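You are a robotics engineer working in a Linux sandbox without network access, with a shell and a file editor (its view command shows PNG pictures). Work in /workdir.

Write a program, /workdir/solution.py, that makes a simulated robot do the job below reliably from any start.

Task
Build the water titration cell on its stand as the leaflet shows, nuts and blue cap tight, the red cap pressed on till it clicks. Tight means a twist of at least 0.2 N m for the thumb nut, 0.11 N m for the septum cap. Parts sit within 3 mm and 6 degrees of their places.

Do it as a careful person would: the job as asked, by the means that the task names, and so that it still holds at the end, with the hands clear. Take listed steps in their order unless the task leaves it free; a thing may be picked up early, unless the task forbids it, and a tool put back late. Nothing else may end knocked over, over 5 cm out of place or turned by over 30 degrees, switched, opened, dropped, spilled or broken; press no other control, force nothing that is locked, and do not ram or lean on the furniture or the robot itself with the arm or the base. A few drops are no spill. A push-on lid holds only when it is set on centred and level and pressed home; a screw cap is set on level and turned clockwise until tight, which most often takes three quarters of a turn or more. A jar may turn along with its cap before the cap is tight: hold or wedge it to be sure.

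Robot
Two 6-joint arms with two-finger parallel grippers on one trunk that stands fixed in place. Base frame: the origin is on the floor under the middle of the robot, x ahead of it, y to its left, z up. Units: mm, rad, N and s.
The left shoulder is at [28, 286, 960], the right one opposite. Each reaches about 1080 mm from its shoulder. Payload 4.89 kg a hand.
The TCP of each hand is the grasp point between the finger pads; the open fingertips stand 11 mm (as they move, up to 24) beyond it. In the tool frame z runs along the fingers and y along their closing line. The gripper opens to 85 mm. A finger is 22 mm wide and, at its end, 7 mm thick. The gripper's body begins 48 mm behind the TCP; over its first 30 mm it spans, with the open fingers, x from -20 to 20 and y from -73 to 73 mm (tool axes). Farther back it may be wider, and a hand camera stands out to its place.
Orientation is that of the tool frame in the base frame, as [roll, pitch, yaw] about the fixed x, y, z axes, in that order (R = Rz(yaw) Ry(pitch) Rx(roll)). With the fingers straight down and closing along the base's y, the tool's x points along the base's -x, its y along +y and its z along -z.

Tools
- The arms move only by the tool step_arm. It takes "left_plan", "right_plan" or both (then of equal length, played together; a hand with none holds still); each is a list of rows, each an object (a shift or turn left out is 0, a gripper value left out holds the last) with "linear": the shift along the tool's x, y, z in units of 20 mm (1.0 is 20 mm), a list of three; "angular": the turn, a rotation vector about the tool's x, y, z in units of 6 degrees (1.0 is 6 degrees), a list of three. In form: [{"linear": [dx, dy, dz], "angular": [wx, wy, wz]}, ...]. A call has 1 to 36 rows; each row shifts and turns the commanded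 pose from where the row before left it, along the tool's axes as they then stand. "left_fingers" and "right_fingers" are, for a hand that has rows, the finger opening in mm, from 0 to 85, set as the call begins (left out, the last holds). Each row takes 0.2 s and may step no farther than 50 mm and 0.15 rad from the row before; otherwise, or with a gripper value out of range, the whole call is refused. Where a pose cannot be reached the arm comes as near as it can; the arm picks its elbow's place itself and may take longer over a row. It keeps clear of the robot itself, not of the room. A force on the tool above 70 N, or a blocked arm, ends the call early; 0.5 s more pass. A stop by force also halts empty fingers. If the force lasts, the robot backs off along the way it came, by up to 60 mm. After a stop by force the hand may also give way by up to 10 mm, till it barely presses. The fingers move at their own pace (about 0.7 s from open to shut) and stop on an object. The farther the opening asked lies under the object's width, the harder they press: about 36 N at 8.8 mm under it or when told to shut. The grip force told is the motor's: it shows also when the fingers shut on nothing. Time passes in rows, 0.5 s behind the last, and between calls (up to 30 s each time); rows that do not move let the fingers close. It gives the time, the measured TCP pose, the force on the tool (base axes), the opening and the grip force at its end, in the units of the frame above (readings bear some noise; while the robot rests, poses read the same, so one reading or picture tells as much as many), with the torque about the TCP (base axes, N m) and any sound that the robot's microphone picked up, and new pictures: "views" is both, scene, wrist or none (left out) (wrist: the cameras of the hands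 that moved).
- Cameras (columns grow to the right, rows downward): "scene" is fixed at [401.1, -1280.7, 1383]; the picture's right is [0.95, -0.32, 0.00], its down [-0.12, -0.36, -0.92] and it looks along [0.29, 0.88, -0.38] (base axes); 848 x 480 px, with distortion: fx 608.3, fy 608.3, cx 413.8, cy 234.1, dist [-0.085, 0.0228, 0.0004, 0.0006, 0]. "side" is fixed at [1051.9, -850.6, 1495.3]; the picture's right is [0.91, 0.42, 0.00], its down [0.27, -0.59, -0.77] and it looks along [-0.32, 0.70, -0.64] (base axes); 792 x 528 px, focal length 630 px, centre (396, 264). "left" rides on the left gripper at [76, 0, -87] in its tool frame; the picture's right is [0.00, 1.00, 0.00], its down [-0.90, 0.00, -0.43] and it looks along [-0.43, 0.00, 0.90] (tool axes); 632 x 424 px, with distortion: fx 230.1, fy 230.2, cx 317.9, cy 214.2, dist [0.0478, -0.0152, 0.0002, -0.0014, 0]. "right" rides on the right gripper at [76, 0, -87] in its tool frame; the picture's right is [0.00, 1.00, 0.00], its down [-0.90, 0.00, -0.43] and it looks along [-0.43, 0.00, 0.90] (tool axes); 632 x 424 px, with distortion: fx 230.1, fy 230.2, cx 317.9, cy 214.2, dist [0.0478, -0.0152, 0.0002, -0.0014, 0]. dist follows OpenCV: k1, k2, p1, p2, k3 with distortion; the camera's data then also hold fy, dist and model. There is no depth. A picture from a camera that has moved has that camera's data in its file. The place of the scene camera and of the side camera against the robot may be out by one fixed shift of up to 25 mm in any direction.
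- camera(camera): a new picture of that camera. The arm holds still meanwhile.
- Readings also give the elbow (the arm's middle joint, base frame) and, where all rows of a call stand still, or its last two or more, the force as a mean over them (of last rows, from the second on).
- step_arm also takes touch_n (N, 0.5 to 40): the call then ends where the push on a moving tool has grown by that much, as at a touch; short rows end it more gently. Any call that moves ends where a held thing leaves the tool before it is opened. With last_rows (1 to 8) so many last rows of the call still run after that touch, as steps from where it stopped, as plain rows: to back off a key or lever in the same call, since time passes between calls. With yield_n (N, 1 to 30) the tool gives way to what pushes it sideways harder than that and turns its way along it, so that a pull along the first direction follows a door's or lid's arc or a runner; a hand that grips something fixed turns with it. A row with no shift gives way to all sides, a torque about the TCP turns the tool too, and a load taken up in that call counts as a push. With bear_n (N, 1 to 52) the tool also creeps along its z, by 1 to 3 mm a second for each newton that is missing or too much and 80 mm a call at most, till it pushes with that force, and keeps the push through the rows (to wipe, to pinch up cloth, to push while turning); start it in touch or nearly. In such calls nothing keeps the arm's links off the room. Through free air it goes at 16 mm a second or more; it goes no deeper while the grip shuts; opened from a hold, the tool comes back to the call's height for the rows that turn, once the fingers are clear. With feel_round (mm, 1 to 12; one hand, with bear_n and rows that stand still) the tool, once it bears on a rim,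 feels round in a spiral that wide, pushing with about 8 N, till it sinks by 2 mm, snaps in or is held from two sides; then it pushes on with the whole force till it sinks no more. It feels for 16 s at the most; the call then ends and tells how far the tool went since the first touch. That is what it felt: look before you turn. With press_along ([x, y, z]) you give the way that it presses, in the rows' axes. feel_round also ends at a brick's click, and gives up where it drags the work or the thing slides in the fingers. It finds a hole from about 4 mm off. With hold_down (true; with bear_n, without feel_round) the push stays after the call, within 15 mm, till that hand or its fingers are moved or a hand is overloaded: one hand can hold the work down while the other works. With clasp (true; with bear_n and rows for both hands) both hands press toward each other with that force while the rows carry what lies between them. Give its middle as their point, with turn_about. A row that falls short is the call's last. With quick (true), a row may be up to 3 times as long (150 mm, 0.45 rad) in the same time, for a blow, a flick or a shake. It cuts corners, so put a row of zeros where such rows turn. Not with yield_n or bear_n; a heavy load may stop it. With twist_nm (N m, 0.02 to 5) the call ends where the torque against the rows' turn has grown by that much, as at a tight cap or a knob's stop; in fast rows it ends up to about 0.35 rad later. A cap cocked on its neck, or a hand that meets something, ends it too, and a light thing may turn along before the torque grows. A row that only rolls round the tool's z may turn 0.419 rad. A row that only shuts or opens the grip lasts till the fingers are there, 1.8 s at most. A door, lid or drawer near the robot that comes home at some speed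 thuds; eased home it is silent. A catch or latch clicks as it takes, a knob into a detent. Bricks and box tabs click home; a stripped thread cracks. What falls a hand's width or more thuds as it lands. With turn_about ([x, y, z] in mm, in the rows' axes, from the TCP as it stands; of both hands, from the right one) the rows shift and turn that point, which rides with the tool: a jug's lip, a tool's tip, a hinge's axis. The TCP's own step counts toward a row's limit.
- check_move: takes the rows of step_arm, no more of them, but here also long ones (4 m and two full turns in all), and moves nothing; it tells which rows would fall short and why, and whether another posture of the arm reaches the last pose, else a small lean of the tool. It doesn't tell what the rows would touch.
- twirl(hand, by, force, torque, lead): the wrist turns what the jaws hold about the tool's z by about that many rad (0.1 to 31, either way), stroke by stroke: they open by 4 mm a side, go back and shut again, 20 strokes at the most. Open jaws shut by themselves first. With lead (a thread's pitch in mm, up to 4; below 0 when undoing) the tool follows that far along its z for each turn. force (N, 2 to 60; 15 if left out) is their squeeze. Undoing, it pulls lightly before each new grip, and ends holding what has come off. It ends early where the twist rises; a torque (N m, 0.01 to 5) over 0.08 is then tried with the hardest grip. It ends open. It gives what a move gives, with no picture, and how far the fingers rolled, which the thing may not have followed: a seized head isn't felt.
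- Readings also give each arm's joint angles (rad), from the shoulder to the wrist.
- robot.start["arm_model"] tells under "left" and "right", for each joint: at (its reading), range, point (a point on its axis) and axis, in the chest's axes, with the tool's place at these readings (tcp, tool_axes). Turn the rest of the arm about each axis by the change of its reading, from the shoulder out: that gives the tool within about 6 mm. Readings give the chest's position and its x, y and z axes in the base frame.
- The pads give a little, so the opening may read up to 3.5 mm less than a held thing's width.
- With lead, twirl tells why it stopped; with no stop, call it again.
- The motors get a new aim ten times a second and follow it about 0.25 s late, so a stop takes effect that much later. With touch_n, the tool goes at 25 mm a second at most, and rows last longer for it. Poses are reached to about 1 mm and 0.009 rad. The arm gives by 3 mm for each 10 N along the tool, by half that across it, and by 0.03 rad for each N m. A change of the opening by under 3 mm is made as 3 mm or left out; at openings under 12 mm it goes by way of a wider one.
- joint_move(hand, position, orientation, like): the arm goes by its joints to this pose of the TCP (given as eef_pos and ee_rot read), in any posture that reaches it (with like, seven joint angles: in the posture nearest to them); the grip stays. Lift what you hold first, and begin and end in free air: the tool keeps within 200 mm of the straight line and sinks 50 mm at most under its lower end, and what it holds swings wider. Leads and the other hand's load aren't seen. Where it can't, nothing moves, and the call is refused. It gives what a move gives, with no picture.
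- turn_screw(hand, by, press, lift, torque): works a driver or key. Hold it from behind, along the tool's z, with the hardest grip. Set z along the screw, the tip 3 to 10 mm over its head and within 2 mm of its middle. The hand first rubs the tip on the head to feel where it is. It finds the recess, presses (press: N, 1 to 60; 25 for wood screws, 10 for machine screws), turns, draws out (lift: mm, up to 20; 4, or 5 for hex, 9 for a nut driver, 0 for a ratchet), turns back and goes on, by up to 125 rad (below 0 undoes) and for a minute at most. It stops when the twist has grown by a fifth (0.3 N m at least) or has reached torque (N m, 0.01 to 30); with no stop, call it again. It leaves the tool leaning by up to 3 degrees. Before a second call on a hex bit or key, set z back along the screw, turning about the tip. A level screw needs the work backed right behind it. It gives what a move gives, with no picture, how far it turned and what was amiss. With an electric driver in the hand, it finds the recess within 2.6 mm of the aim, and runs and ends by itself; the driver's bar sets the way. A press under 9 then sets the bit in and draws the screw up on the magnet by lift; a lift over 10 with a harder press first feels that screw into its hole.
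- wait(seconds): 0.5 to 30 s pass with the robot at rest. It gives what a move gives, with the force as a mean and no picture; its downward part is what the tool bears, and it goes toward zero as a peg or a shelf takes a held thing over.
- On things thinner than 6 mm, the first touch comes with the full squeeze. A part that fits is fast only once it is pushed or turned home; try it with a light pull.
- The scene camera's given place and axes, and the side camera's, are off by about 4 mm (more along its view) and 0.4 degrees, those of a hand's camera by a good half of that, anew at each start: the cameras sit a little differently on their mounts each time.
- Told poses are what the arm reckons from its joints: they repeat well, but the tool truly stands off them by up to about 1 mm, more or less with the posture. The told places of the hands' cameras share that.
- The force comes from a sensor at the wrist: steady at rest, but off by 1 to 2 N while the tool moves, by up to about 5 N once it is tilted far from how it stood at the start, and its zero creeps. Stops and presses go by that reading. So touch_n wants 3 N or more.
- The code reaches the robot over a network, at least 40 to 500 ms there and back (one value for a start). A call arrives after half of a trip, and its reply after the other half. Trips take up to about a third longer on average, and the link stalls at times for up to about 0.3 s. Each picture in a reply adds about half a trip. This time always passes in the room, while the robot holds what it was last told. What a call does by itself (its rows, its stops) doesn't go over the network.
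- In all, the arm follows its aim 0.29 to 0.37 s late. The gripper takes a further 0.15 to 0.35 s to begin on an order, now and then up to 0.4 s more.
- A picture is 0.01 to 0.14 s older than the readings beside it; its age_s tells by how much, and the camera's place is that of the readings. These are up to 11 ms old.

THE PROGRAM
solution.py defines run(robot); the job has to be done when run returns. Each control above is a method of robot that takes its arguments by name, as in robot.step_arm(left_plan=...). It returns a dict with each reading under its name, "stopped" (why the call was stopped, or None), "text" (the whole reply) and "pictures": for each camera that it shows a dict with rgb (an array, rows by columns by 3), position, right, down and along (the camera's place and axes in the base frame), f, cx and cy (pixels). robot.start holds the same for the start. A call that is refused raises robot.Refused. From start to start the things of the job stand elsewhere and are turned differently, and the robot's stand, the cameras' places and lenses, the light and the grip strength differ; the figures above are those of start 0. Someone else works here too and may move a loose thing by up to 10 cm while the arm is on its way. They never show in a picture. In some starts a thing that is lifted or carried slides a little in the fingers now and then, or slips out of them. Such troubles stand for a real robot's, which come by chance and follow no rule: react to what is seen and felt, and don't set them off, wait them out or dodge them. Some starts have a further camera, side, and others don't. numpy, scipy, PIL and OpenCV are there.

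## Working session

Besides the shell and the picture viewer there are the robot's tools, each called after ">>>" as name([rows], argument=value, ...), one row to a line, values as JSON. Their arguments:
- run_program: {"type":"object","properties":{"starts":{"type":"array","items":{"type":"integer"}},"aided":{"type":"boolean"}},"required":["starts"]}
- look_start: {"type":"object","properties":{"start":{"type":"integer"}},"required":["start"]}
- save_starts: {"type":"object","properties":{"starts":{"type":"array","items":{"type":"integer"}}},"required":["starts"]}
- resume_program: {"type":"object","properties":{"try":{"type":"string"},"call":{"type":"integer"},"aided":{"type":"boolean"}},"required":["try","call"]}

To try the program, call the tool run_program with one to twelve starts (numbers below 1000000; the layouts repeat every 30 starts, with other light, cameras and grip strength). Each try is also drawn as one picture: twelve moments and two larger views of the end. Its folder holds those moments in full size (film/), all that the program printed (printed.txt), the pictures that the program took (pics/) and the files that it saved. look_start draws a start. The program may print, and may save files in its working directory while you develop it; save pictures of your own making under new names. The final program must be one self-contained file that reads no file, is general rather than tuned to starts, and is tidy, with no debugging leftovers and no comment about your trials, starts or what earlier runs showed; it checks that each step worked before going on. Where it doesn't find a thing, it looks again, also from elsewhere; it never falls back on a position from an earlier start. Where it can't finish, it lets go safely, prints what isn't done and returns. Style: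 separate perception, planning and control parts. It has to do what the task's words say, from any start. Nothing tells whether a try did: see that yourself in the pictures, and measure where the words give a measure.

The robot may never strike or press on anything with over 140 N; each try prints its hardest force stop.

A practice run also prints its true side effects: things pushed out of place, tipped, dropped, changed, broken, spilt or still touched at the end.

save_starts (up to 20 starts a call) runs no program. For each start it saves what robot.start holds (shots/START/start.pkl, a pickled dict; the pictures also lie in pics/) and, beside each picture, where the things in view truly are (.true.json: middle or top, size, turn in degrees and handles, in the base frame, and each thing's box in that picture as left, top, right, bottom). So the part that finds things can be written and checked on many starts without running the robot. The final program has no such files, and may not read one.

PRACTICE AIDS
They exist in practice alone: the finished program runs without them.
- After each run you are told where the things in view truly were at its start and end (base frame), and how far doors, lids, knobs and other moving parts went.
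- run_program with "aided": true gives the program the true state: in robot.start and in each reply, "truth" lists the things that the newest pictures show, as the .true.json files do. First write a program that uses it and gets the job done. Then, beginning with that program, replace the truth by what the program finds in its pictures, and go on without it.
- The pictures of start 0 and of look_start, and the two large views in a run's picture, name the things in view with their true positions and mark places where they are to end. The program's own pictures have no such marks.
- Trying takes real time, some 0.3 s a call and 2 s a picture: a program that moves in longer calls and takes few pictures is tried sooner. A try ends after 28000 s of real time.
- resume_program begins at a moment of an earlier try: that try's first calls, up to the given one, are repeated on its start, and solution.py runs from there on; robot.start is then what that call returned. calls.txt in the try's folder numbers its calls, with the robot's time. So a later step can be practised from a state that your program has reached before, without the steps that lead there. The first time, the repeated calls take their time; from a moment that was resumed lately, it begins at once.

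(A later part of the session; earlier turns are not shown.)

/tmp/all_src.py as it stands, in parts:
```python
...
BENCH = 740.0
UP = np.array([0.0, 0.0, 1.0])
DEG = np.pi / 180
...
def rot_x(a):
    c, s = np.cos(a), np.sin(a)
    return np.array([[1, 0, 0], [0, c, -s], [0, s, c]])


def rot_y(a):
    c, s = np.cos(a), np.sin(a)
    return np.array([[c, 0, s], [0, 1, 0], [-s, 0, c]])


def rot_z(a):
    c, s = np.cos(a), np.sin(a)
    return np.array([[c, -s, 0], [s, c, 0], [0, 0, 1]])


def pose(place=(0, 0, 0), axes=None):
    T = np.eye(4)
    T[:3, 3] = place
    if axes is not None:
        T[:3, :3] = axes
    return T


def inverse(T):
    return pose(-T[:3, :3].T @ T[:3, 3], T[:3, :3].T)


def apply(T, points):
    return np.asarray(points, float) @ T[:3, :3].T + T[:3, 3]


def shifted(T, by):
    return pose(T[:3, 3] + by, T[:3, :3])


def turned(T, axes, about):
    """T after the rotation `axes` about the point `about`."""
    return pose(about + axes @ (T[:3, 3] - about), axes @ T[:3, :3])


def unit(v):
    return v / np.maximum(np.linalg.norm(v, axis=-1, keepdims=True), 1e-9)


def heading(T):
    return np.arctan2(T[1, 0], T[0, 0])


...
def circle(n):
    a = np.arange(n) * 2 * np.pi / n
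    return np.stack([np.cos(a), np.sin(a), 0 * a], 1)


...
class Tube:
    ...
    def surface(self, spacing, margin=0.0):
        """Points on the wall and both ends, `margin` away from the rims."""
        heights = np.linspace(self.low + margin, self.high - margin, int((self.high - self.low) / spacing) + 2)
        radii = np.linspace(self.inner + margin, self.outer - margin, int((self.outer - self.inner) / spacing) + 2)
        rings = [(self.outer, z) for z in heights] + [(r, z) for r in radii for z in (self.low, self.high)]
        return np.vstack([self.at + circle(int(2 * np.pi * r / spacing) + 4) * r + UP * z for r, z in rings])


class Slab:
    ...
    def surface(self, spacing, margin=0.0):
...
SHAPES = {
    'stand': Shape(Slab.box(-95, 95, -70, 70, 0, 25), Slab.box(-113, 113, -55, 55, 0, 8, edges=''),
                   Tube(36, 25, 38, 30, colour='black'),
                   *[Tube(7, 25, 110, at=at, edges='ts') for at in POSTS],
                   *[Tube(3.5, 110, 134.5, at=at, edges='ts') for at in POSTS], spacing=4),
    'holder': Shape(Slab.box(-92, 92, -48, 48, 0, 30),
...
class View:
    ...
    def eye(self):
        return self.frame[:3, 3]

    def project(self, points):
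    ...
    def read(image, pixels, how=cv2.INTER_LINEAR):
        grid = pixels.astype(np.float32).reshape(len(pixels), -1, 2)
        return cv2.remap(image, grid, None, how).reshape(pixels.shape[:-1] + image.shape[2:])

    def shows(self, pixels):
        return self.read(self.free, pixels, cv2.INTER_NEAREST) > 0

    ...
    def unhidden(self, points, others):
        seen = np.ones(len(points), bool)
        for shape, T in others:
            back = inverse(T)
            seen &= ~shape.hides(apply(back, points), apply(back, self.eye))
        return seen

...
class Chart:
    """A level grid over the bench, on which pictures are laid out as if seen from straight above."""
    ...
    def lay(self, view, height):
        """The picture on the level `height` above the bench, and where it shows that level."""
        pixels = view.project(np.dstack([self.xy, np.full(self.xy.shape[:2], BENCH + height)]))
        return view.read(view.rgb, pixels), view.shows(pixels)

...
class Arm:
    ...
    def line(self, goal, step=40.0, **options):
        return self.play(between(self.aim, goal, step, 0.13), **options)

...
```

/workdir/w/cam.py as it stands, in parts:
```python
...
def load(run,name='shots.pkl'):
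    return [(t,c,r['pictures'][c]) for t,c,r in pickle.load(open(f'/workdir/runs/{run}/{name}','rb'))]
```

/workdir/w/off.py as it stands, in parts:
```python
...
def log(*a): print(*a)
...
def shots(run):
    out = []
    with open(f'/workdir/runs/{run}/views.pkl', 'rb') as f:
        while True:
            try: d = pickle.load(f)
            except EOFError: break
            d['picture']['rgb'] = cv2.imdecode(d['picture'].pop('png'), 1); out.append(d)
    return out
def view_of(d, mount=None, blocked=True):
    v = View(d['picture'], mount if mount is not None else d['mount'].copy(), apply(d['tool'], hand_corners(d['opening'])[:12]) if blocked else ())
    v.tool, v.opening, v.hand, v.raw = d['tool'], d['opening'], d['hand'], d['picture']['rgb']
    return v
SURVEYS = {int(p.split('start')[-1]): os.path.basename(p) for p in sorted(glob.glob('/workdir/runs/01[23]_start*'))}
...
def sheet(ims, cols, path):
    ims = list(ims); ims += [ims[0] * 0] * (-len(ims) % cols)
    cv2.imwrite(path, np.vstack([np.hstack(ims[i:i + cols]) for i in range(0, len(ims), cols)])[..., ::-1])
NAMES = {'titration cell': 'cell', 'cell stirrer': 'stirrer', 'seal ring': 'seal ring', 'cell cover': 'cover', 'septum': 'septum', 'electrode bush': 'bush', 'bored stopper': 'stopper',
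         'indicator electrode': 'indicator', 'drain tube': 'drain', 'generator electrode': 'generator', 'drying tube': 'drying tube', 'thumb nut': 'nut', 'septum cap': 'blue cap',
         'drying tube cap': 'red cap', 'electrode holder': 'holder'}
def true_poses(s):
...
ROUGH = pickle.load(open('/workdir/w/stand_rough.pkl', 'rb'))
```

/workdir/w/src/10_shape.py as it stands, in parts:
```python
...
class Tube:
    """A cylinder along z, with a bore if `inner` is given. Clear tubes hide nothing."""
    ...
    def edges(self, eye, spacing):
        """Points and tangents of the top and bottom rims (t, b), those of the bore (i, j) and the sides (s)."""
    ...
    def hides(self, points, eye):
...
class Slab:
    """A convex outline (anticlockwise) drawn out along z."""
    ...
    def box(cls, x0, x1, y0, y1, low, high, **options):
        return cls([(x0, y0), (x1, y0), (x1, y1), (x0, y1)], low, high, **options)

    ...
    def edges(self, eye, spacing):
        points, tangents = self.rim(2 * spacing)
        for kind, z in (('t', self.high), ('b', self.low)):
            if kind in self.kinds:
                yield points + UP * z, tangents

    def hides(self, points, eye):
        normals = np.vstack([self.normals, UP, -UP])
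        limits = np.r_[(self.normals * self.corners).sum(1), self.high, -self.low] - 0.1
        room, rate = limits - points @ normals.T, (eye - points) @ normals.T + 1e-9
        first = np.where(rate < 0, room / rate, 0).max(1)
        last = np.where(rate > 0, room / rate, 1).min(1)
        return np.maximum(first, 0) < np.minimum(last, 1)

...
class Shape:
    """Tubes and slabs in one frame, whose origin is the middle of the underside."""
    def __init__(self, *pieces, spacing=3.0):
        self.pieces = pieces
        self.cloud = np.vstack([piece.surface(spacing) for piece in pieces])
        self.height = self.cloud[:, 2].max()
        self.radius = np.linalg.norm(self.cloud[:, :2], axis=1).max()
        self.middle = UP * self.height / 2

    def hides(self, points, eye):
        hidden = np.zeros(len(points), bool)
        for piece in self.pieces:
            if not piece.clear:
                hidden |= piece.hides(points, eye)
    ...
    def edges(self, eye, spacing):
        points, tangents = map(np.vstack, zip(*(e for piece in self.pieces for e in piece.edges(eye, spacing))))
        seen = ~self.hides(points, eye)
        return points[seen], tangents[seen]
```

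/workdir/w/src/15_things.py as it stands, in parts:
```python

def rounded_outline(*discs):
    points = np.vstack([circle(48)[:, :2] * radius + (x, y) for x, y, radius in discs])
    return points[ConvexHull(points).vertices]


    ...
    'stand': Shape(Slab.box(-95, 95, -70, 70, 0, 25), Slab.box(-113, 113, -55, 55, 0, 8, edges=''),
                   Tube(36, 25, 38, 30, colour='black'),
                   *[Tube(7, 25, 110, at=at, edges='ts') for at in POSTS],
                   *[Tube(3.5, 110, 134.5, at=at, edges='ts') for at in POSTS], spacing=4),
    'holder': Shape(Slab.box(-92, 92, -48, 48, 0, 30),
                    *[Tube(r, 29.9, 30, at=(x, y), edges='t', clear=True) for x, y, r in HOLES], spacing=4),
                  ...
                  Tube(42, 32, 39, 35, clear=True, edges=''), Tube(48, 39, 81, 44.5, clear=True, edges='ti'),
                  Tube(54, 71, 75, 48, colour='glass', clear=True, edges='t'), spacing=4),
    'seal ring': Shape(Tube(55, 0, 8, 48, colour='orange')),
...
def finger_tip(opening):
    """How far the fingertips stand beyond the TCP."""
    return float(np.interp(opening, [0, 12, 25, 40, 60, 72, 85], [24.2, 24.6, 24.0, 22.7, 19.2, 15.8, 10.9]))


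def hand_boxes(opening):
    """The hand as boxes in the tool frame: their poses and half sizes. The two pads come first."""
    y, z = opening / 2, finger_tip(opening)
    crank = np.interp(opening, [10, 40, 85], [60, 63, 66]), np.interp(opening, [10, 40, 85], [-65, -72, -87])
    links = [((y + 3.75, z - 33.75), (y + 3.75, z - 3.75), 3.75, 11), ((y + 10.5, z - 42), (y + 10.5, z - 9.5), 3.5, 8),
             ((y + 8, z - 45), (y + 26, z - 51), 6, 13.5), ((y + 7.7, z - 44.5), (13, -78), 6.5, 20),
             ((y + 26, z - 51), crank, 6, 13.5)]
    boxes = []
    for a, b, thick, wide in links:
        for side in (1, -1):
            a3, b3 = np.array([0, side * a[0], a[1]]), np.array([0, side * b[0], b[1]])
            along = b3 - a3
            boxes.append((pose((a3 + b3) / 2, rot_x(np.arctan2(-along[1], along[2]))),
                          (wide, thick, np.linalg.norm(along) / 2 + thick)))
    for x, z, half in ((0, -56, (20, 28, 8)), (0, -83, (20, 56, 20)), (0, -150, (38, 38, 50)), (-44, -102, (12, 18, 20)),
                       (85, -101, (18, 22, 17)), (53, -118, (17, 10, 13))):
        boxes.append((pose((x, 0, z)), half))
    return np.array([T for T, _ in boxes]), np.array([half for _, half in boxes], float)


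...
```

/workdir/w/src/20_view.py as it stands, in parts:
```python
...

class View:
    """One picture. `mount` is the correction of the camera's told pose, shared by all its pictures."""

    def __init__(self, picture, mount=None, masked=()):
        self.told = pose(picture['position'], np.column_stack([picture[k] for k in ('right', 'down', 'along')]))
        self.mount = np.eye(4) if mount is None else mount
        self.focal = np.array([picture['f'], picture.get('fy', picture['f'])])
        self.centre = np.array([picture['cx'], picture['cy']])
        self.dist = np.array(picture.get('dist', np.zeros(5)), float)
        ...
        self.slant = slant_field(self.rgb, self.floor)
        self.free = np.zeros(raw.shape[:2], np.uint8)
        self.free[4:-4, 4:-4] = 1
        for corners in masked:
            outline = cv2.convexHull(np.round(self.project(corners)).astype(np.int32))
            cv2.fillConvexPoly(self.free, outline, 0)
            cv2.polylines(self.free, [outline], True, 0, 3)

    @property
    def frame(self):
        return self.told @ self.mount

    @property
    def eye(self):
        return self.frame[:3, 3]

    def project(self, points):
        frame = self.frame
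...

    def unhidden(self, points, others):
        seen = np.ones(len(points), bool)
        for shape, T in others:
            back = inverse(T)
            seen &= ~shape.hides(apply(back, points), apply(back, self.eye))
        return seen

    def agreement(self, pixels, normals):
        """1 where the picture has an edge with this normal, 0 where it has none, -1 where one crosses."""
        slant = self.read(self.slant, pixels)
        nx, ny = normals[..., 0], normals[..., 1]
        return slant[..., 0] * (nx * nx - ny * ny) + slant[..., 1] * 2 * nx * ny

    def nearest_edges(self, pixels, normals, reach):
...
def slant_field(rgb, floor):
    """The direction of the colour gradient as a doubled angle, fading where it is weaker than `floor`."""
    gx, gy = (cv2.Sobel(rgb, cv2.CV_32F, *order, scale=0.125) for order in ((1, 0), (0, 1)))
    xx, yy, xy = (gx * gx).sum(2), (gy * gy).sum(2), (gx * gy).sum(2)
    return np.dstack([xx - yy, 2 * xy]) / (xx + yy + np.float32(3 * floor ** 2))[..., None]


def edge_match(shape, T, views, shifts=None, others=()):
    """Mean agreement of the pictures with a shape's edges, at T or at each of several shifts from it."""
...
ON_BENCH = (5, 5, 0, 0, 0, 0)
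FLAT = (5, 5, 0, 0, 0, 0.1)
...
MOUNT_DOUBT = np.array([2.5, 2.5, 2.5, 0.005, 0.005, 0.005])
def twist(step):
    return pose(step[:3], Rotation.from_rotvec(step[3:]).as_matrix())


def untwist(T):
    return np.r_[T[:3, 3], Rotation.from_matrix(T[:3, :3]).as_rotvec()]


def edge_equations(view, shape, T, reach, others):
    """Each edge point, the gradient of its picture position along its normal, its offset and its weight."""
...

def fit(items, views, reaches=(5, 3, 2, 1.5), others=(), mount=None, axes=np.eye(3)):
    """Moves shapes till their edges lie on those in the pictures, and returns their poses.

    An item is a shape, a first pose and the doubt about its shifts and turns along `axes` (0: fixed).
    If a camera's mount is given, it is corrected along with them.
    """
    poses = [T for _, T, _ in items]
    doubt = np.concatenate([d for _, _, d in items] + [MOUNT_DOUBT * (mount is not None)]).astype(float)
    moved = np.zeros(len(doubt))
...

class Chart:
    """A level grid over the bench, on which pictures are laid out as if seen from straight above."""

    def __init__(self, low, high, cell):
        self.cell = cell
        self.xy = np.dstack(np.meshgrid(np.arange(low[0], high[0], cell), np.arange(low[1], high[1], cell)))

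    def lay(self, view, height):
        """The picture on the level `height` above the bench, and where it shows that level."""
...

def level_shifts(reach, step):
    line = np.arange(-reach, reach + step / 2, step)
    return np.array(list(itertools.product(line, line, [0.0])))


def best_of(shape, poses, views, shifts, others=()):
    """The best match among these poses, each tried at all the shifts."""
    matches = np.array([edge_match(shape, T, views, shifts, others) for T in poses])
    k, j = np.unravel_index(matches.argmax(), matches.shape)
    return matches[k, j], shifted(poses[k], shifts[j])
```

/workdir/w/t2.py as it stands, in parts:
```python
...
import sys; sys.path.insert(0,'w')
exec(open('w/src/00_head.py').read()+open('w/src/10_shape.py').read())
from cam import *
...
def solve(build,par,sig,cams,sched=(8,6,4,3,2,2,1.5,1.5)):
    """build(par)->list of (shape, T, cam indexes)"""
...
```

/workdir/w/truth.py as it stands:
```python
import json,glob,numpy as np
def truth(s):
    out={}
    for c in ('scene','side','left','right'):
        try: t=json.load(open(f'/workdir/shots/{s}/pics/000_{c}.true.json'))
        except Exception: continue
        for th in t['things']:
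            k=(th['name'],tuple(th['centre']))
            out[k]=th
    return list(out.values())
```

```bash
cd /workdir/w; cat > t10.py <<'EOF'
from off import *
M=pickle.load(open('mounts.pkl','rb'))
R={}
for s in sorted(SURVEYS):
    TP=true_poses(s)
    for d in shots(SURVEYS[s]):
        if (s,d['hand']) not in M: continue
        v=view_of(d,M[s,d['hand']][0]); grey=np.median(v.rgb[v.free>0],axis=0)
        items=[(SHAPES[k],T) for k,T,_ in TP]+[(SHAPES['stand'],M[s,d['hand']][1])]
        for k,T,tl in TP+[('stand',M[s,d['hand']][1],0)]:
            for pc in SHAPES[k].pieces:
                if pc.colour:
                    P=apply(T,pc.surface(2,1.5)); P=P[v.unhidden(P,items)]
                    if len(P)<5: continue
                    u=v.project(P); u=u[v.shows(u)]
                    if len(u)<10: continue
                    c=v.read(v.rgb,u); R.setdefault(k,[]).append(np.median(np.log((c+8)/(grey+8)),axis=0))
                    if k in('bush','nut','stirrer'):
                        ring=v.project(apply(T,SHAPES[k].middle)*[1,1,0]+[0,0,740]+circle(16)*26); R.setdefault(k+' local',[]).append(np.log((np.median(c,0)+8)/(np.median(v.read(v.rgb,ring),0)+8)))
        u=np.argwhere(v.free>0)[::2000][:,::-1]; R.setdefault('any',[]).extend(np.log((v.read(v.rgb,u)+8)/(grey+8)))
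for k,v in R.items():
    v=np.array(v); L=v.mean(1); a=(v[:,0]-v[:,1])/np.sqrt(2); b=(v[:,0]+v[:,1]-2*v[:,2])/np.sqrt(6)
    hue=np.arctan2(b,a); m=np.angle(np.exp(1j*hue).mean()); hue=(hue-m+np.pi)%(2*np.pi)-np.pi+m; q=[2,15,50,85,98]
    print(f'{k:14}',len(v),'L',np.percentile(L,q),'chroma',np.percentile(np.hypot(a,b),q),'hue',np.percentile(hue/DEG,q).round())
EOF
python3 t10.py
```

```text
cell           87 L [0.06 0.21 0.35 0.48 0.57] chroma [0.03 0.04 0.05 0.06 0.07] hue [ 83. 110. 142. 174. 183.]
seal ring      86 L [-0.43 -0.17 -0.09  0.02  0.12] chroma [0.44 0.58 0.69 0.77 0.82] hue [46. 48. 50. 52. 55.]
cover          66 L [0.32 0.46 0.58 0.67 0.72] chroma [0.01 0.06 0.09 0.11 0.17] hue [46. 58. 63. 68. 84.]
drying tube    68 L [-0.3  -0.12  0.05  0.16  0.29] chroma [0.07 0.11 0.17 0.23 0.3 ] hue [49. 53. 58. 63. 66.]
stand          89 L [-0.64 -0.54 -0.4  -0.3  -0.17] chroma [0.01 0.01 0.03 0.05 0.07] hue [-57.  33.  50.  57.  66.]
any            11719 L [-1.14 -0.29 -0.    0.26  0.54] chroma [0.   0.01 0.02 0.1  0.19] hue [-101.   38.   67.  235.  250.]
stirrer        65 L [0.   0.33 0.48 0.55 0.59] chroma [0.02 0.05 0.08 0.12 0.15] hue [ 52.  59.  63.  69. 131.]
stirrer local  65 L [-0.1   0.37  0.47  0.58  0.71] chroma [0.02 0.05 0.09 0.12 0.16] hue [45. 58. 63. 70. 82.]
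septum         64 L [-0.03  0.27  0.36  0.4   0.47] chroma [0.16 0.2  0.25 0.3  0.32] hue [15. 22. 25. 28. 31.]
bush           110 L [-1.13 -0.92 -0.61 -0.39 -0.07] chroma [0.   0.01 0.02 0.04 0.07] hue [-130.  -95.   42.   60.  146.]
bush local     110 L [-1.09 -0.84 -0.56 -0.34 -0.07] chroma [0.   0.01 0.02 0.04 0.07] hue [-116.  -78.   45.   60.  132.]
indicator      55 L [-0.46 -0.3  -0.19 -0.07  0.05] chroma [0.21 0.27 0.35 0.44 0.51] hue [144. 157. 165. 172. 176.]
nut            136 L [-0.41 -0.11  0.17  0.38  0.55] chroma [0.01 0.02 0.06 0.09 0.11] hue [ -2.  54.  60.  70. 226.]
nut local      136 L [-0.29  0.05  0.23  0.39  0.61] chroma [0.01 0.02 0.06 0.09 0.17] hue [  8.  51.  60.  68. 192.]
red cap        58 L [-0.45 -0.31 -0.18 -0.05  0.04] chroma [0.32 0.45 0.65 0.76 0.84] hue [30. 33. 35. 37. 38.]
blue cap       55 L [-0.65 -0.39 -0.25 -0.06 -0.  ] chroma [0.27 0.37 0.5  0.64 0.71] hue [-126. -121. -116. -111. -108.]
stopper        90 L [-0.85 -0.65 -0.25 -0.02  0.16] chroma [0.1  0.17 0.22 0.28 0.33] hue [-66. -58. -51. -43. -38.]
drain          52 L [-0.02  0.05  0.18  0.31  0.41] chroma [0.28 0.36 0.49 0.63 0.66] hue [68. 71. 75. 80. 83.]
generator      51 L [-0.55 -0.2  -0.07  0.05  0.16] chroma [0.27 0.35 0.52 0.62 0.72] hue [-129. -125. -118. -114. -108.]
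```

```bash
cd /workdir/w; cat > t11.py <<'EOF'
from off import *
for s in range(30):
    T=truth(s); P=[t for t in T if t['name'] in NAMES]; S=ROUGH[s]; line=f'{s} '
    seen=set()
    for t in T:
        if t['name'] not in NAMES and t['name'] not in seen:
            seen.add(t['name']); d=min((np.hypot(*(np.array(p['centre'])-t['centre'])[:2])-p['size'][0]/2,NAMES[p['name']]) for p in P)
            line+=f"| {t['name'][:7]} {apply(inverse(S),t['centre']).round()[:2]} y{(t['yaw']-heading(S)/DEG+180)%360-180:.0f} near {d[0]:.0f} {d[1][:5]} "
            if s==0: print(t)
    print(line)
EOF
python3 t11.py
```

```text
0 
1 
2 
3 
4 
5 
6 
7 
8 
9 
10 
11 
12 
13 
14 
15 
16 
17 
18 
19 
20 
21 
22 
23 
24 
25 | beaker [535. 296.] y20 near 326 bush 
26 
27 
28 
29 
```

```bash
cd /workdir/w; cat > t12.py <<'EOF'
from off import *
M=pickle.load(open('mounts.pkl','rb')); ims=[]
for s in [0,1,2,7,9,13,19,20,23,27,28,6]:
    S=M[s,'right'][1]; ch=Chart((-650,-330),(650,480),2.1); loc=ch.xy.copy(); ch.xy=apply(S,np.dstack([loc,0*loc[...,:1]]))[...,:2]
    best=np.full(loc.shape[:2],1e9); im=np.zeros(loc.shape[:2]+(3,))
    for d in shots(SURVEYS[s]):
        v=view_of(d,M[s,d['hand']][0]); rgb,sh=ch.lay(v,0); dist=np.linalg.norm(ch.xy-v.eye[:2],axis=2); m=sh&(dist<best); best[m]=dist[m]; im[m]=rgb[m]
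    im=np.ascontiguousarray(im[::-1]).astype(np.uint8)
    for y in (200,300,400): cv2.line(im,(0,int((480-y)/2.1)),(20,int((480-y)/2.1)),(255,0,0),1)
    cv2.putText(im,str(s),(25,30),0,1,(255,255,0),2); ims.append(im)
sheet(ims,3,'a.png')
EOF
python3 t12.py
```

```text
(no output)
```

View /workdir/w/a.png

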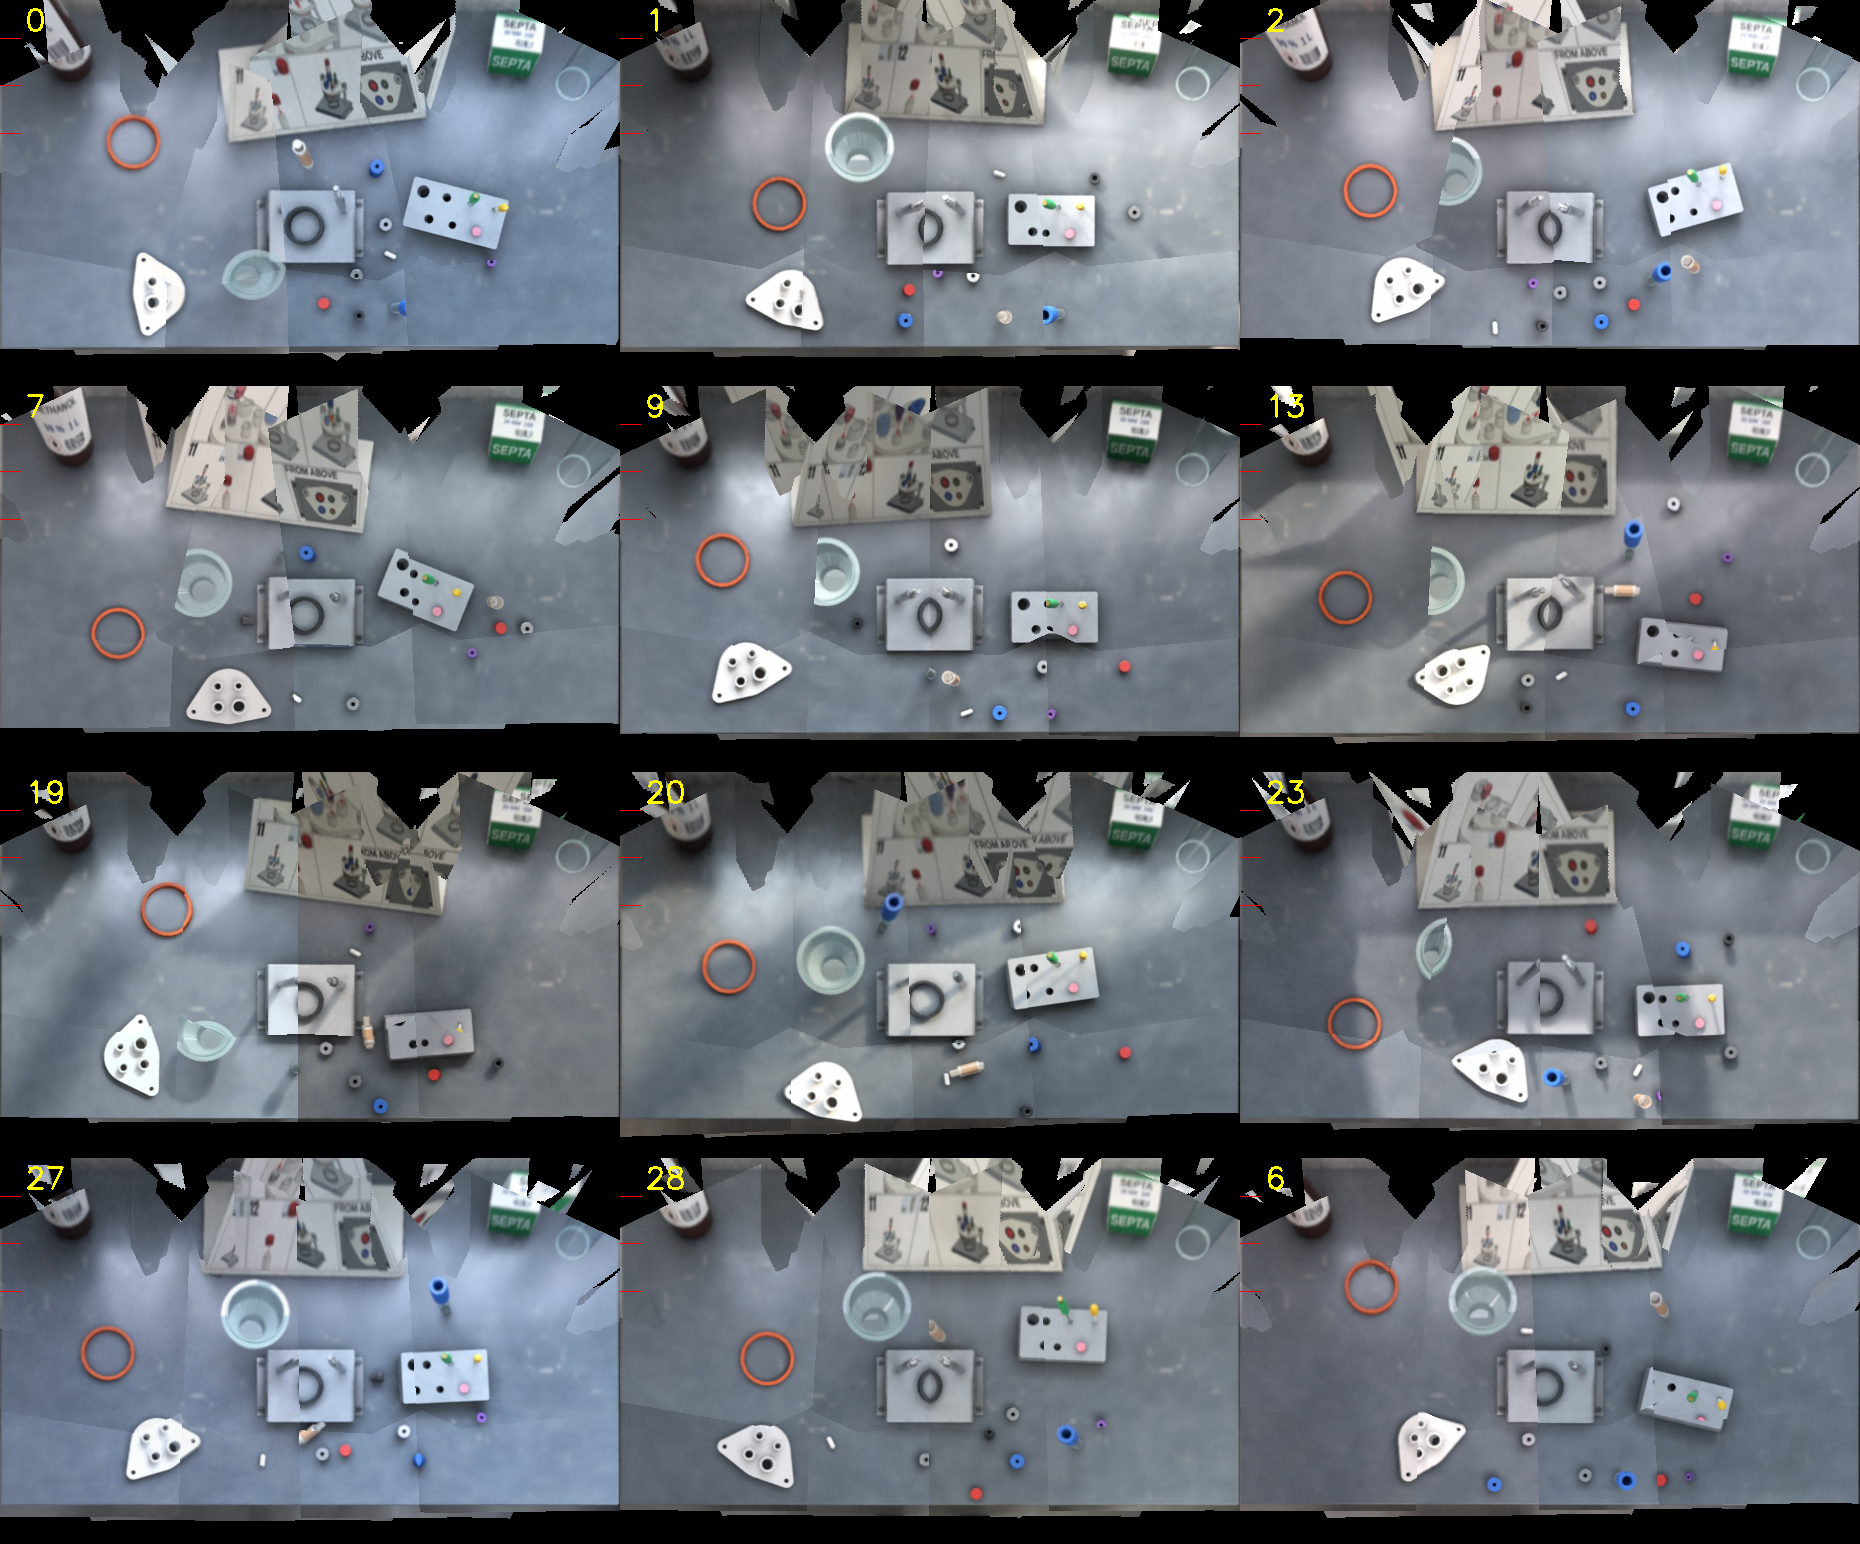

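```bash
cd /workdir; python3 - <<'EOF'
s=open('w/src/20_view.py').read()
a=s.index("class View:"); b=s.index("    @property\n    def frame")
s=s[:a]+'''# Hue (degrees), its spread and the least chroma of each colour, against the bench as the neutral one.
HUES = {'red': (34, 11, 0.3), 'orange': (50, 10, 0.4), 'pink': (24, 14, 0.17), 'yellow': (75, 14, 0.28),
        'green': (163, 25, 0.2), 'blue': (-117, 18, 0.27), 'purple': (-51, 22, 0.14), 'tan': (58, 14, 0.2)}


def ramp(x, low, high):
    return np.clip((x - low) / (high - low), 0, 1)


class Camera:
    """What is learned about a camera: the correction of its told pose, and the bench's colour in it."""

    def __init__(self):
        self.mount = np.eye(4)
        self.neutral = None


class View:
    """One picture, less the parts that the boxes in `masked` cover."""

    def __init__(self, picture, camera, masked=()):
        self.told = pose(picture['position'], np.column_stack([picture[k] for k in ('right', 'down', 'along')]))
        self.camera = camera
        self.focal = np.array([picture['f'], picture.get('fy', picture['f'])])
        self.centre = np.array([picture['cx'], picture['cy']])
        self.dist = np.array(picture.get('dist', np.zeros(5)), float)
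        raw = picture['rgb'].astype(np.float32)
        grain = 1.5 * np.median(np.abs(raw - cv2.blur(raw, (3, 3))))
        self.rgb = cv2.GaussianBlur(raw, (0, 0), 0.7 + 0.08 * min(grain, 6))
        self.floor = 1.5 + 0.25 * grain
        self.slant = slant_field(self.rgb, self.floor)
        self.free = np.zeros(raw.shape[:2], np.uint8)
        self.free[4:-4, 4:-4] = 1
        for corners in masked:
            outline = cv2.convexHull(np.round(self.project(corners)).astype(np.int32))
            cv2.fillConvexPoly(self.free, outline, 0)
            cv2.polylines(self.free, [outline], True, 0, 3)
        if camera.neutral is None:
            camera.neutral = np.median(self.rgb[self.free > 0], axis=0)
        self.tints = {}

    def tint(self, colour):
        """How much each pixel has this colour (0 to 1). Black and white are judged against their surroundings."""
        if colour not in self.tints:
            r, g, b = np.log((self.rgb + 8) / (self.camera.neutral + 8)).transpose(2, 0, 1)
            hue = (r - g) / 2 ** 0.5 + 1j * (r + g - 2 * b) / 6 ** 0.5
            if colour in HUES:
                angle, spread, chroma = HUES[colour]
                off = np.angle(hue * np.exp(-1j * angle * DEG)) / (spread * DEG)
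                tint = np.exp(-off ** 4) * ramp(np.abs(hue), 0.4 * chroma, chroma)
            else:
                light = self.rgb.mean(2)
                around = cv2.resize(cv2.medianBlur(light[::4, ::4].astype(np.uint8), 29), light.shape[::-1])
                contrast = np.log((light + 8) / (around + 8.0))
                low, high = {'black': (-0.1, -0.45), 'white': (0.1, 0.35), 'metal': (-0.5, -0.1)}[colour]
                tint = ramp(contrast, low, high) * ramp(np.abs(hue), 0.24, 0.16)
            self.tints[colour] = tint.astype(np.float32)
        return self.tints[colour]

'''+s[b:]
s=s.replace("return self.told @ self.mount","return self.told @ self.camera.mount")
old=s[s.index("    def unhidden"):s.index("    def agreement")]
s=s.replace(old,'''    def unhidden(self, points, others):
        """Which points none of the `others` (shapes with poses) hides."""
        eye, seen = self.eye, np.ones(len(points), bool)
        sight = unit(points - eye)
        for shape, T in others:
            to_it = apply(T, shape.middle) - eye
            near = seen & (to_it @ to_it - (sight @ to_it) ** 2 < shape.extent ** 2)
            if near.any():
                back = inverse(T)
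                seen[near] = ~shape.hides(apply(back, points[near]), apply(back, eye))
        return seen

''')
old=s[s.index("def fit(items"):s.index("class Chart:")]
s=s.replace(old,'''def fit(items, reaches=(5, 3, 2, 1.5), others=(), camera=None, axes=np.eye(3)):
    """Moves shapes till their edges lie on those in the pictures, and returns their poses.

    An item is a shape, a first pose, its views and the doubt about its shifts and turns along `axes` (0: fixed).
    If a camera is given, its mount is corrected along with them.
    """
    poses = [item[1] for item in items]
    doubt = np.concatenate([item[3] for item in items] + [MOUNT_DOUBT * bool(camera)]).astype(float)
    moved = np.zeros(len(doubt))
    for reach in reaches:
        rows, offsets, weights = [], [], []
        for k, (shape, _, views, _) in enumerate(items):
            middle = apply(poses[k], shape.middle)
            for view in views:
                found = edge_equations(view, shape, poses[k], reach, others)
                if found is None:
                    continue
                points, gradient, offset, weight = found
                block = np.zeros((len(points), len(doubt)))
                block[:, 6 * k:6 * k + 6] = np.hstack([gradient @ axes, np.cross(points - middle, gradient) @ axes])
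                if view.camera is camera:
                    own = view.frame[:3, :3]
                    block[:, -6:] = -np.hstack([gradient @ own, np.cross(points - view.eye, gradient) @ own])
                rows.append(block * doubt), offsets.append(offset), weights.append(weight)
        if not rows:
            break
        rows, offsets, weights = np.vstack(rows), np.concatenate(offsets), np.concatenate(weights)
        if camera:
            moved[-6:] = untwist(camera.mount) / MOUNT_DOUBT
        step = np.zeros(len(doubt))
        for _ in range(6):
            weighted = rows * (weights / (1 + ((offsets - rows @ step) / (0.3 * reach)) ** 2) ** 2)[:, None]
            step = np.linalg.solve(weighted.T @ rows + np.eye(len(doubt)), weighted.T @ offsets - moved)
        moved += step
        step = (step * doubt).reshape(-1, 6)
        for k, item in enumerate(items):
            spin = Rotation.from_rotvec(axes @ step[k, 3:]).as_matrix()
            poses[k] = shifted(turned(poses[k], spin, apply(poses[k], item[0].middle)), axes @ step[k, :3])
        if camera:
            camera.mount = camera.mount @ twist(step[-1])
    return poses


def refine(shape, T, views, doubt, **options):
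    return fit([(shape, T, views, doubt)], **options)[0]


''')
old=s[s.index("class Chart:"):s.index("def level_shifts")]
s=s.replace(old,'''def colour_match(shape, T, views, others=()):
    """How much of a shape's painted surface has its colour in the pictures."""
    total, count = 0.0, 0.0
    points = apply(T, shape.paint)
    for view in views:
        pixels = view.project(points)
        seen = view.shows(pixels) & view.unhidden(points, [(shape, T), *others])
        weight = 1 / np.linalg.norm(view.eye - T[:3, 3]) ** 2
        total += weight * view.read(view.tint(shape.colour), pixels)[seen].sum()
        count += weight * seen.sum()
    return total / count if count else 0.0


def likeness(shape, T, views, others=()):
    """How much the pictures look like this shape at T (0 to 1)."""
    match = edge_match(shape, T, views, others=others)
    return match * min(1.0, 0.1 + 1.5 * colour_match(shape, T, views, others)) if shape.colour else match


class Chart:
    """A level grid round a frame's origin, on which pictures are laid out as if seen from straight above."""

    def __init__(self, frame, low, high, cell):
        self.frame, self.cell = frame, cell
        x, y = np.meshgrid(np.arange(low[0], high[0], cell), np.arange(low[1], high[1], cell))
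        self.points = apply(frame, np.dstack([x, y, 0 * x]))
        self.points[..., 2] = BENCH

    def blobs(self, views, colour, height, radius):
        """How much of a disc round each grid point, `height` above the bench, has this colour."""
        total, count = 0, 0
        for view in views:
            pixels = view.project(self.points + UP * height)
            weight = view.shows(pixels) * np.float32(300 / np.linalg.norm(self.points - view.eye, axis=2)) ** 3
            total, count = total + view.read(view.tint(colour), pixels) * weight, count + weight
        mean = total / (count + 0.05)
        inside, around = (cv2.GaussianBlur(mean, (0, 0), k * radius / self.cell) for k in (0.5, 1.5))
        return inside - 0.7 * around

    def outlines(self, views, points, tangents, yaws):
        """The best agreement of a level outline with the pictures at each grid point, and its yaw."""
        slant, count = 0, 0
        for view in views:
            pixels = view.project(self.points + UP * points[:, 2].mean())
            weight = cv2.erode(np.float32(view.shows(pixels)), None)
            weight *= np.float32(300 / np.linalg.norm(self.points - view.eye, axis=2)) ** 2
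            slant = slant + slant_field(view.read(view.rgb, pixels), view.floor) * weight[..., None]
            count = count + weight
        slant = slant / (count[..., None] + 0.3 * np.median(count[count > 0]) if count.any() else 1)
        n = int(np.linalg.norm(points[:, :2], axis=1).max() / self.cell) + 2
        scores = []
        for yaw in yaws:
            axes = self.frame[:3, :3].T @ rot_z(yaw)
            (x, y, _), (tx, ty, _) = np.round(axes @ points.T / self.cell).astype(int) + n, axes @ tangents.T
            mask = np.zeros((2, 2 * n + 1, 2 * n + 1), np.float32)
            np.add.at(mask, (0, y, x), ty * ty - tx * tx)
            np.add.at(mask, (1, y, x), -2 * tx * ty)
            scores.append(sum(cv2.filter2D(slant[..., k], -1, mask[k] / len(x), borderType=cv2.BORDER_CONSTANT)
                              for k in (0, 1)))
        return np.max(scores, 0), np.asarray(yaws)[np.argmax(scores, 0)]

    def peaks(self, score, count, least):
        """The grid indices of the highest peaks."""
        top = (score == maximum_filter(score, int(12 / self.cell) * 2 + 1)) & (score > max(least, 0.35 * score.max()))
        return [tuple(k) for k in np.argwhere(top)[np.argsort(-score[top])[:count]]]


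''')
open('w/src/20_view.py','w').write(s)

s=open('w/src/10_shape.py').read()
s=s.replace('''        self.middle = UP * self.height / 2
''','''        self.middle = UP * self.height / 2
        self.extent = np.linalg.norm(self.cloud - self.middle, axis=1).max()
        painted = [piece for piece in pieces if piece.colour]
        self.colour = painted[0].colour if painted else None
        self.paint = np.vstack([piece.surface(spacing, 1.2) for piece in painted or pieces])
''')
s=s.replace('''def rounded_outline''','''    def outline(self, level):
        """The edges on one level, as seen from straight above."""
        points, tangents = self.edges(UP * 1e5, 0.5)
        on_it = (np.abs(points[:, 2] - level) < 0.6) & (tangents[:, 2] == 0)
        return points[on_it], tangents[on_it]


def rounded_outline''').replace("        return points[seen], tangents[seen]\n\n\n    def outline","        return points[seen], tangents[seen]\n\n    def outline")
open('w/src/10_shape.py','w').write(s)

s=open('w/src/15_things.py').read()
s=s.replace("Tube(36, 25, 38, 30, colour='black')","Tube(36, 25, 38, 30)").replace("colour='glass', ","")
s=s.replace("    'holder': Shape","    'leaflet': Shape(Slab.box(-210, 210, 0, 297, -2, 0), spacing=8),\n    'holder': Shape")
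s=s.replace("def hand_boxes",'''def pad_shape(opening):
    """Both finger pads, in the tool frame after a quarter turn about its x."""
    tip = finger_tip(opening)
    outline = rounded_outline((6, tip - 5, 5), (-6, tip - 5, 5), (10.5, tip - 37, 0.5), (-10.5, tip - 37, 0.5))
    return Shape(*[Slab(outline, low, low + 7.2, edges='tb') for low in (opening / 2, -opening / 2 - 7.2)])


def hand_boxes''')
open('w/src/15_things.py','w').write(s)
EOF
cat > w/src/25_find.py <<'EOF'


# Where a thing is searched by an outline rather than by its colour: the outline's level and the grid's cell.
OUTLINES = {'stand': (38, 2.5), 'holder': (30, 3), 'cover': (10, 3), 'cell': (81, 2), 'seal ring': (8, 2), 'nut': (15, 1.5)}
IN_HOLDER = {'septum': 24, 'drain': 4, 'indicator': 4}
LYING = (5, 5, 1.5, 0.12, 0.12, 0.25)
LEANING = (5, 5, 0, 0.04, 0.04, 0)


def is_round(kind):
    return kind not in ('stand', 'leaflet', 'holder', 'cover')


def on_bench(shape, axes):
    """The pose in which a shape with these axes touches the bench, with its middle above the origin."""
    return pose(-axes @ shape.middle * (1, 1, 0) + UP * (BENCH - (shape.cloud @ axes[2]).min()), axes)


def postures(kind):
    """The ways in which a part may rest: for each, its poses at the origin and the doubt about them."""
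    shape = SHAPES[kind]
    if kind in IN_HOLDER:
        yield [pose(UP * (BENCH + IN_HOLDER[kind]))], ON_BENCH if kind == 'septum' else LEANING
    if kind not in ('stirrer', 'drain', 'indicator'):
        yield [on_bench(shape, np.eye(3))], ON_BENCH
    if kind in ('stopper', 'bush', 'septum', 'blue cap'):
        yield [on_bench(shape, rot_x(np.pi))], ON_BENCH
    tilt = {'stopper': 78, 'bush': 82, 'generator': 87, 'drain': 87, 'indicator': 88}.get(kind, 90) * DEG
    if kind not in ('red cap', 'septum'):
        yaws = np.arange(0, 360, 20 if shape.height < 50 else 8) * DEG
        yield [on_bench(shape, rot_z(yaw) @ rot_y(tilt)) for yaw in yaws], LYING


def guesses(kind, views, frame, low, high):
    """Likely places of a thing in a stretch of bench: for each, some poses to try and the doubt about them."""
    shape = SHAPES[kind]
    if kind in OUTLINES:
        level, cell = OUTLINES[kind]
        chart = Chart(frame, low, high, cell)
        yaws = np.arange(0, 360, 4) * DEG if kind in ('holder', 'cover') else [0.0]
        score, yaw = chart.outlines(views, *shape.outline(level), yaws)
        for k in chart.peaks(score, 14 if kind == 'nut' else 4, 0.1):
            turns = {'stand': np.arange(-175, 0, 4) * DEG, 'holder': (yaw[k], yaw[k] + np.pi)}.get(kind, [yaw[k]])
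            yield [pose(chart.points[k], rot_z(a)) for a in turns], ON_BENCH if is_round(kind) else FLAT
        return
    chart = Chart(frame, low, high, 2.5)
    for poses, doubt in postures(kind):
        spots = [apply(T, shape.paint.mean(0)) for T in poses]
        score = chart.blobs(views, shape.colour, spots[0][2] - BENCH, shape.radius)
        for k in chart.peaks(score, 3 if shape.colour in HUES else 10, 0.05):
            yield [shifted(T, (chart.points[k] - spot) * (1, 1, 0)) for T, spot in zip(poses, spots)], doubt


def nearest_views(views, point, count=3):
    """The closest of the views that show a point."""
    showing = [view for view in views if view.shows(view.project(point + circle(6) * 12)).sum() > 3]
    return sorted(showing, key=lambda view: np.linalg.norm(view.eye - point))[:count]


def search(kind, views, frame, low, high, others=()):
    """The poses of what looks like this thing in a stretch of bench, the likeliest first, with their likeness."""
    shape, found = SHAPES[kind], []
    taken = [apply(T, other.middle)[:2] for other, T in others if other.radius < 20]
    for poses, doubt in guesses(kind, views, frame, low, high):
        middle = apply(poses[0], shape.middle)
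        near = nearest_views(views, middle, 4)
        if near and near[0].unhidden(apply(poses[0], shape.paint), others).any():
            T = best_of(shape, poses, near, level_shifts(4.5, 1.5))[1]
            T = refine(shape, T, near, doubt, reaches=(3, 2, 1.5), others=others)
            if shape.radius > 20 or all(np.linalg.norm(apply(T, shape.middle)[:2] - xy) > 13 for xy in taken):
                found.append((likeness(shape, T, near, others), T))
    return sorted(found, key=lambda item: -item[0])


def find_leaflet(views, stand):
    """The leaflet leans behind the stand."""
    shape, axes = SHAPES['leaflet'], stand[:3, :3]
    poses = [stand @ pose((0, 220, 0), rot_z(yaw * DEG) @ rot_x(64 * DEG)) for yaw in range(-14, 15, 2)]
    views = nearest_views(views, apply(stand, (0, 200, 0)), 4)
    T = best_of(shape, poses, views, np.outer(np.arange(-60, 61, 2), axes[:, 1]))[1]
    T = best_of(shape, [T], views, np.outer(np.arange(-160, 161, 2), T[:3, 0]))[1]
    return refine(shape, T, views, FLAT)


def calibrate_by_pads(view):
    """Corrects a hand camera's mount by where the finger pads appear in an unmasked picture."""
    pads, frame = pad_shape(view.opening), view.tool @ pose(axes=rot_x(np.pi / 2))
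    shifts = np.array(list(itertools.product(np.arange(-9, 9.1, 0.75), repeat=3)))[::2]
    shift = best_of(pads, [frame], [view], shifts)[1][:3, 3] - frame[:3, 3]
    view.camera.mount = view.camera.mount @ pose(-shift @ view.frame[:3, :3])
    item = (pads, frame, [view], np.zeros(6))
    fit([item], (3, 2, 1.5), camera=view.camera)
    return item
EOF
python3 - <<'EOF'
s=open('/workdir/w/off.py').read()
s=s.replace("v = View(d['picture'], mount if mount is not None else d['mount'].copy(), apply","""cam = mount
    if not isinstance(cam, Camera): cam = Camera(); cam.mount = d['mount'].copy() if mount is None else mount; cam.neutral = d.get('neutral')
    v = View(d['picture'], cam, apply""")
open('/workdir/w/off.py','w').write(s)
EOF
cat > w/t13.py <<'EOF'
from off import *
M=pickle.load(open('mounts.pkl','rb')); E=[]
for (s,h),(m,S) in M.items():
    D=[d for d in shots(SURVEYS[s]) if d['hand']==h]; out=[]
    for d in D[:3]:
        c=Camera(); v=view_of(d,c,False); t=time.time(); it=calibrate_by_pads(v); out.append((untwist(c.mount)-untwist(m))[:3]); 
    print(s,h,*out,round(edge_match(it[0],it[1],[v]),2),round(time.time()-t,2)); E.append(out[0])
print(np.mean(E,0),np.std(E,0))
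EOF
cd w; python3 t13.py
```

```text
0 left [-0.9  -0.37  0.16] [-0.47 -0.73 -0.09] [-0.77  0.27  0.23] 0.63 0.06
0 right [-1.34  0.33 -1.07] [-1.2   0.08 -0.87] [-1.19  0.7  -0.96] 0.66 0.06
1 left [-1.12 -0.12  0.93] [-1.63 -0.53 -0.57] [-0.91  0.44  0.63] 0.64 0.07
1 right [-1.16 -0.81  1.45] [-1.11 -1.    1.15] [-0.94 -0.65  1.77] 0.68 0.07
2 left [-0.52  0.02  0.4 ] [-0.75  0.14  0.78] [ 0.62 -0.33  0.84] 0.66 0.07
2 right [ 0.06 -0.31  0.35] [-0.44 -0.42 -0.12] [ 0.31 -0.42 -0.07] 0.66 0.06
3 left [-0.09 -0.91  0.78] [-0.23 -0.91  1.1 ] [-0.14 -0.24  0.86] 0.62 0.06
3 right [ 0.02 -1.31  0.78] [-0.61 -1.45  0.61] [-0.25 -1.07  0.93] 0.62 0.07
6 left [ 0.75 -0.04  1.13] [ 0.09 -0.82  1.38] [ 1.5  -0.15  0.65] 0.58 0.06
6 right [-0.75 -1.07  0.12] [-1.19 -0.32  0.13] [-0.65 -0.66 -0.21] 0.6 0.06
7 left [ 0.23  0.94 -0.25] [-0.82  1.1   0.57] [-0.09  0.57 -0.18] 0.61 0.06
7 right [ 0.22 -0.79  0.5 ] [ 0.22 -0.75 -0.05] [-0.11 -0.65 -1.  ] 0.7 0.05
9 left [0.02 0.26 0.39] [-0.32 -1.06 -0.21] [-0.02  0.32  0.32] 0.64 0.07
9 right [-1.01 -0.03 -0.73] [-1.46 -0.63  0.26] [-1.02 -0.37  0.42] 0.62 0.06
13 left [0.57 1.13 0.42] [0.35 0.2  0.45] [-0.69  1.16  0.15] 0.62 0.06
13 right [-0.64 -0.36  0.71] [-0.58 -0.86  0.65] [-0.71 -0.45  0.68] 0.63 0.06
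18 left [-0.14  0.66  0.82] [-0.69  0.2  -0.1 ] [-0.99  0.52  0.79] 0.63 0.07
18 right [-0.21  0.54 -0.57] [-0.45 -0.01  0.43] [-1.75 -0.24  0.69] 0.63 0.06
19 left [-0.93 -0.81  0.63] [-0.9  -0.52  1.04] [-1.16 -1.03  0.7 ] 0.6 0.06
19 right [ 0.44 -1.06  0.46] [ 0.12 -0.79  0.4 ] [ 0.1  -1.37  0.16] 0.63 0.06
20 left [-0.12 -0.22  0.86] [ 0.13 -0.3   1.04] [-0.55 -0.11  0.94] 0.56 0.06
20 right [-0.21 -0.04 -0.3 ] [-0.33  0.15 -0.37] [-0.45  0.01 -0.27] 0.65 0.06
23 left [-0.1  -1.23  1.89] [-0.23 -1.12  1.88] [-1.65 -1.17  1.68] 0.57 0.07
23 right [ 0.32 -0.37  0.52] [0.23 0.05 0.47] [-0.72 -0.27  0.22] 0.62 0.06
25 right [-0.85 -0.27  0.44] [-0.81 -0.02  0.59] [-0.44  0.09  0.49] 0.65 0.07
27 left [-1.67 -0.52  1.03] [-1.98 -0.45  0.6 ] [-1.19 -0.29  0.63] 0.61 0.06
27 right [-0.62 -0.44  0.61] [-0.43 -0.31  1.47] [-0.59 -0.53  0.4 ] 0.67 0.06
28 left [-0.12 -0.69  0.84] [-1.12 -1.13  0.54] [-0.27  1.31  1.68] 0.53 0.06
28 right [ 0.12 -0.47  0.35] [-0.82 -0.63 -0.11] [0.22 0.2  0.06] 0.59 0.06
[-0.34 -0.29  0.47] [0.6  0.61 0.61]
```

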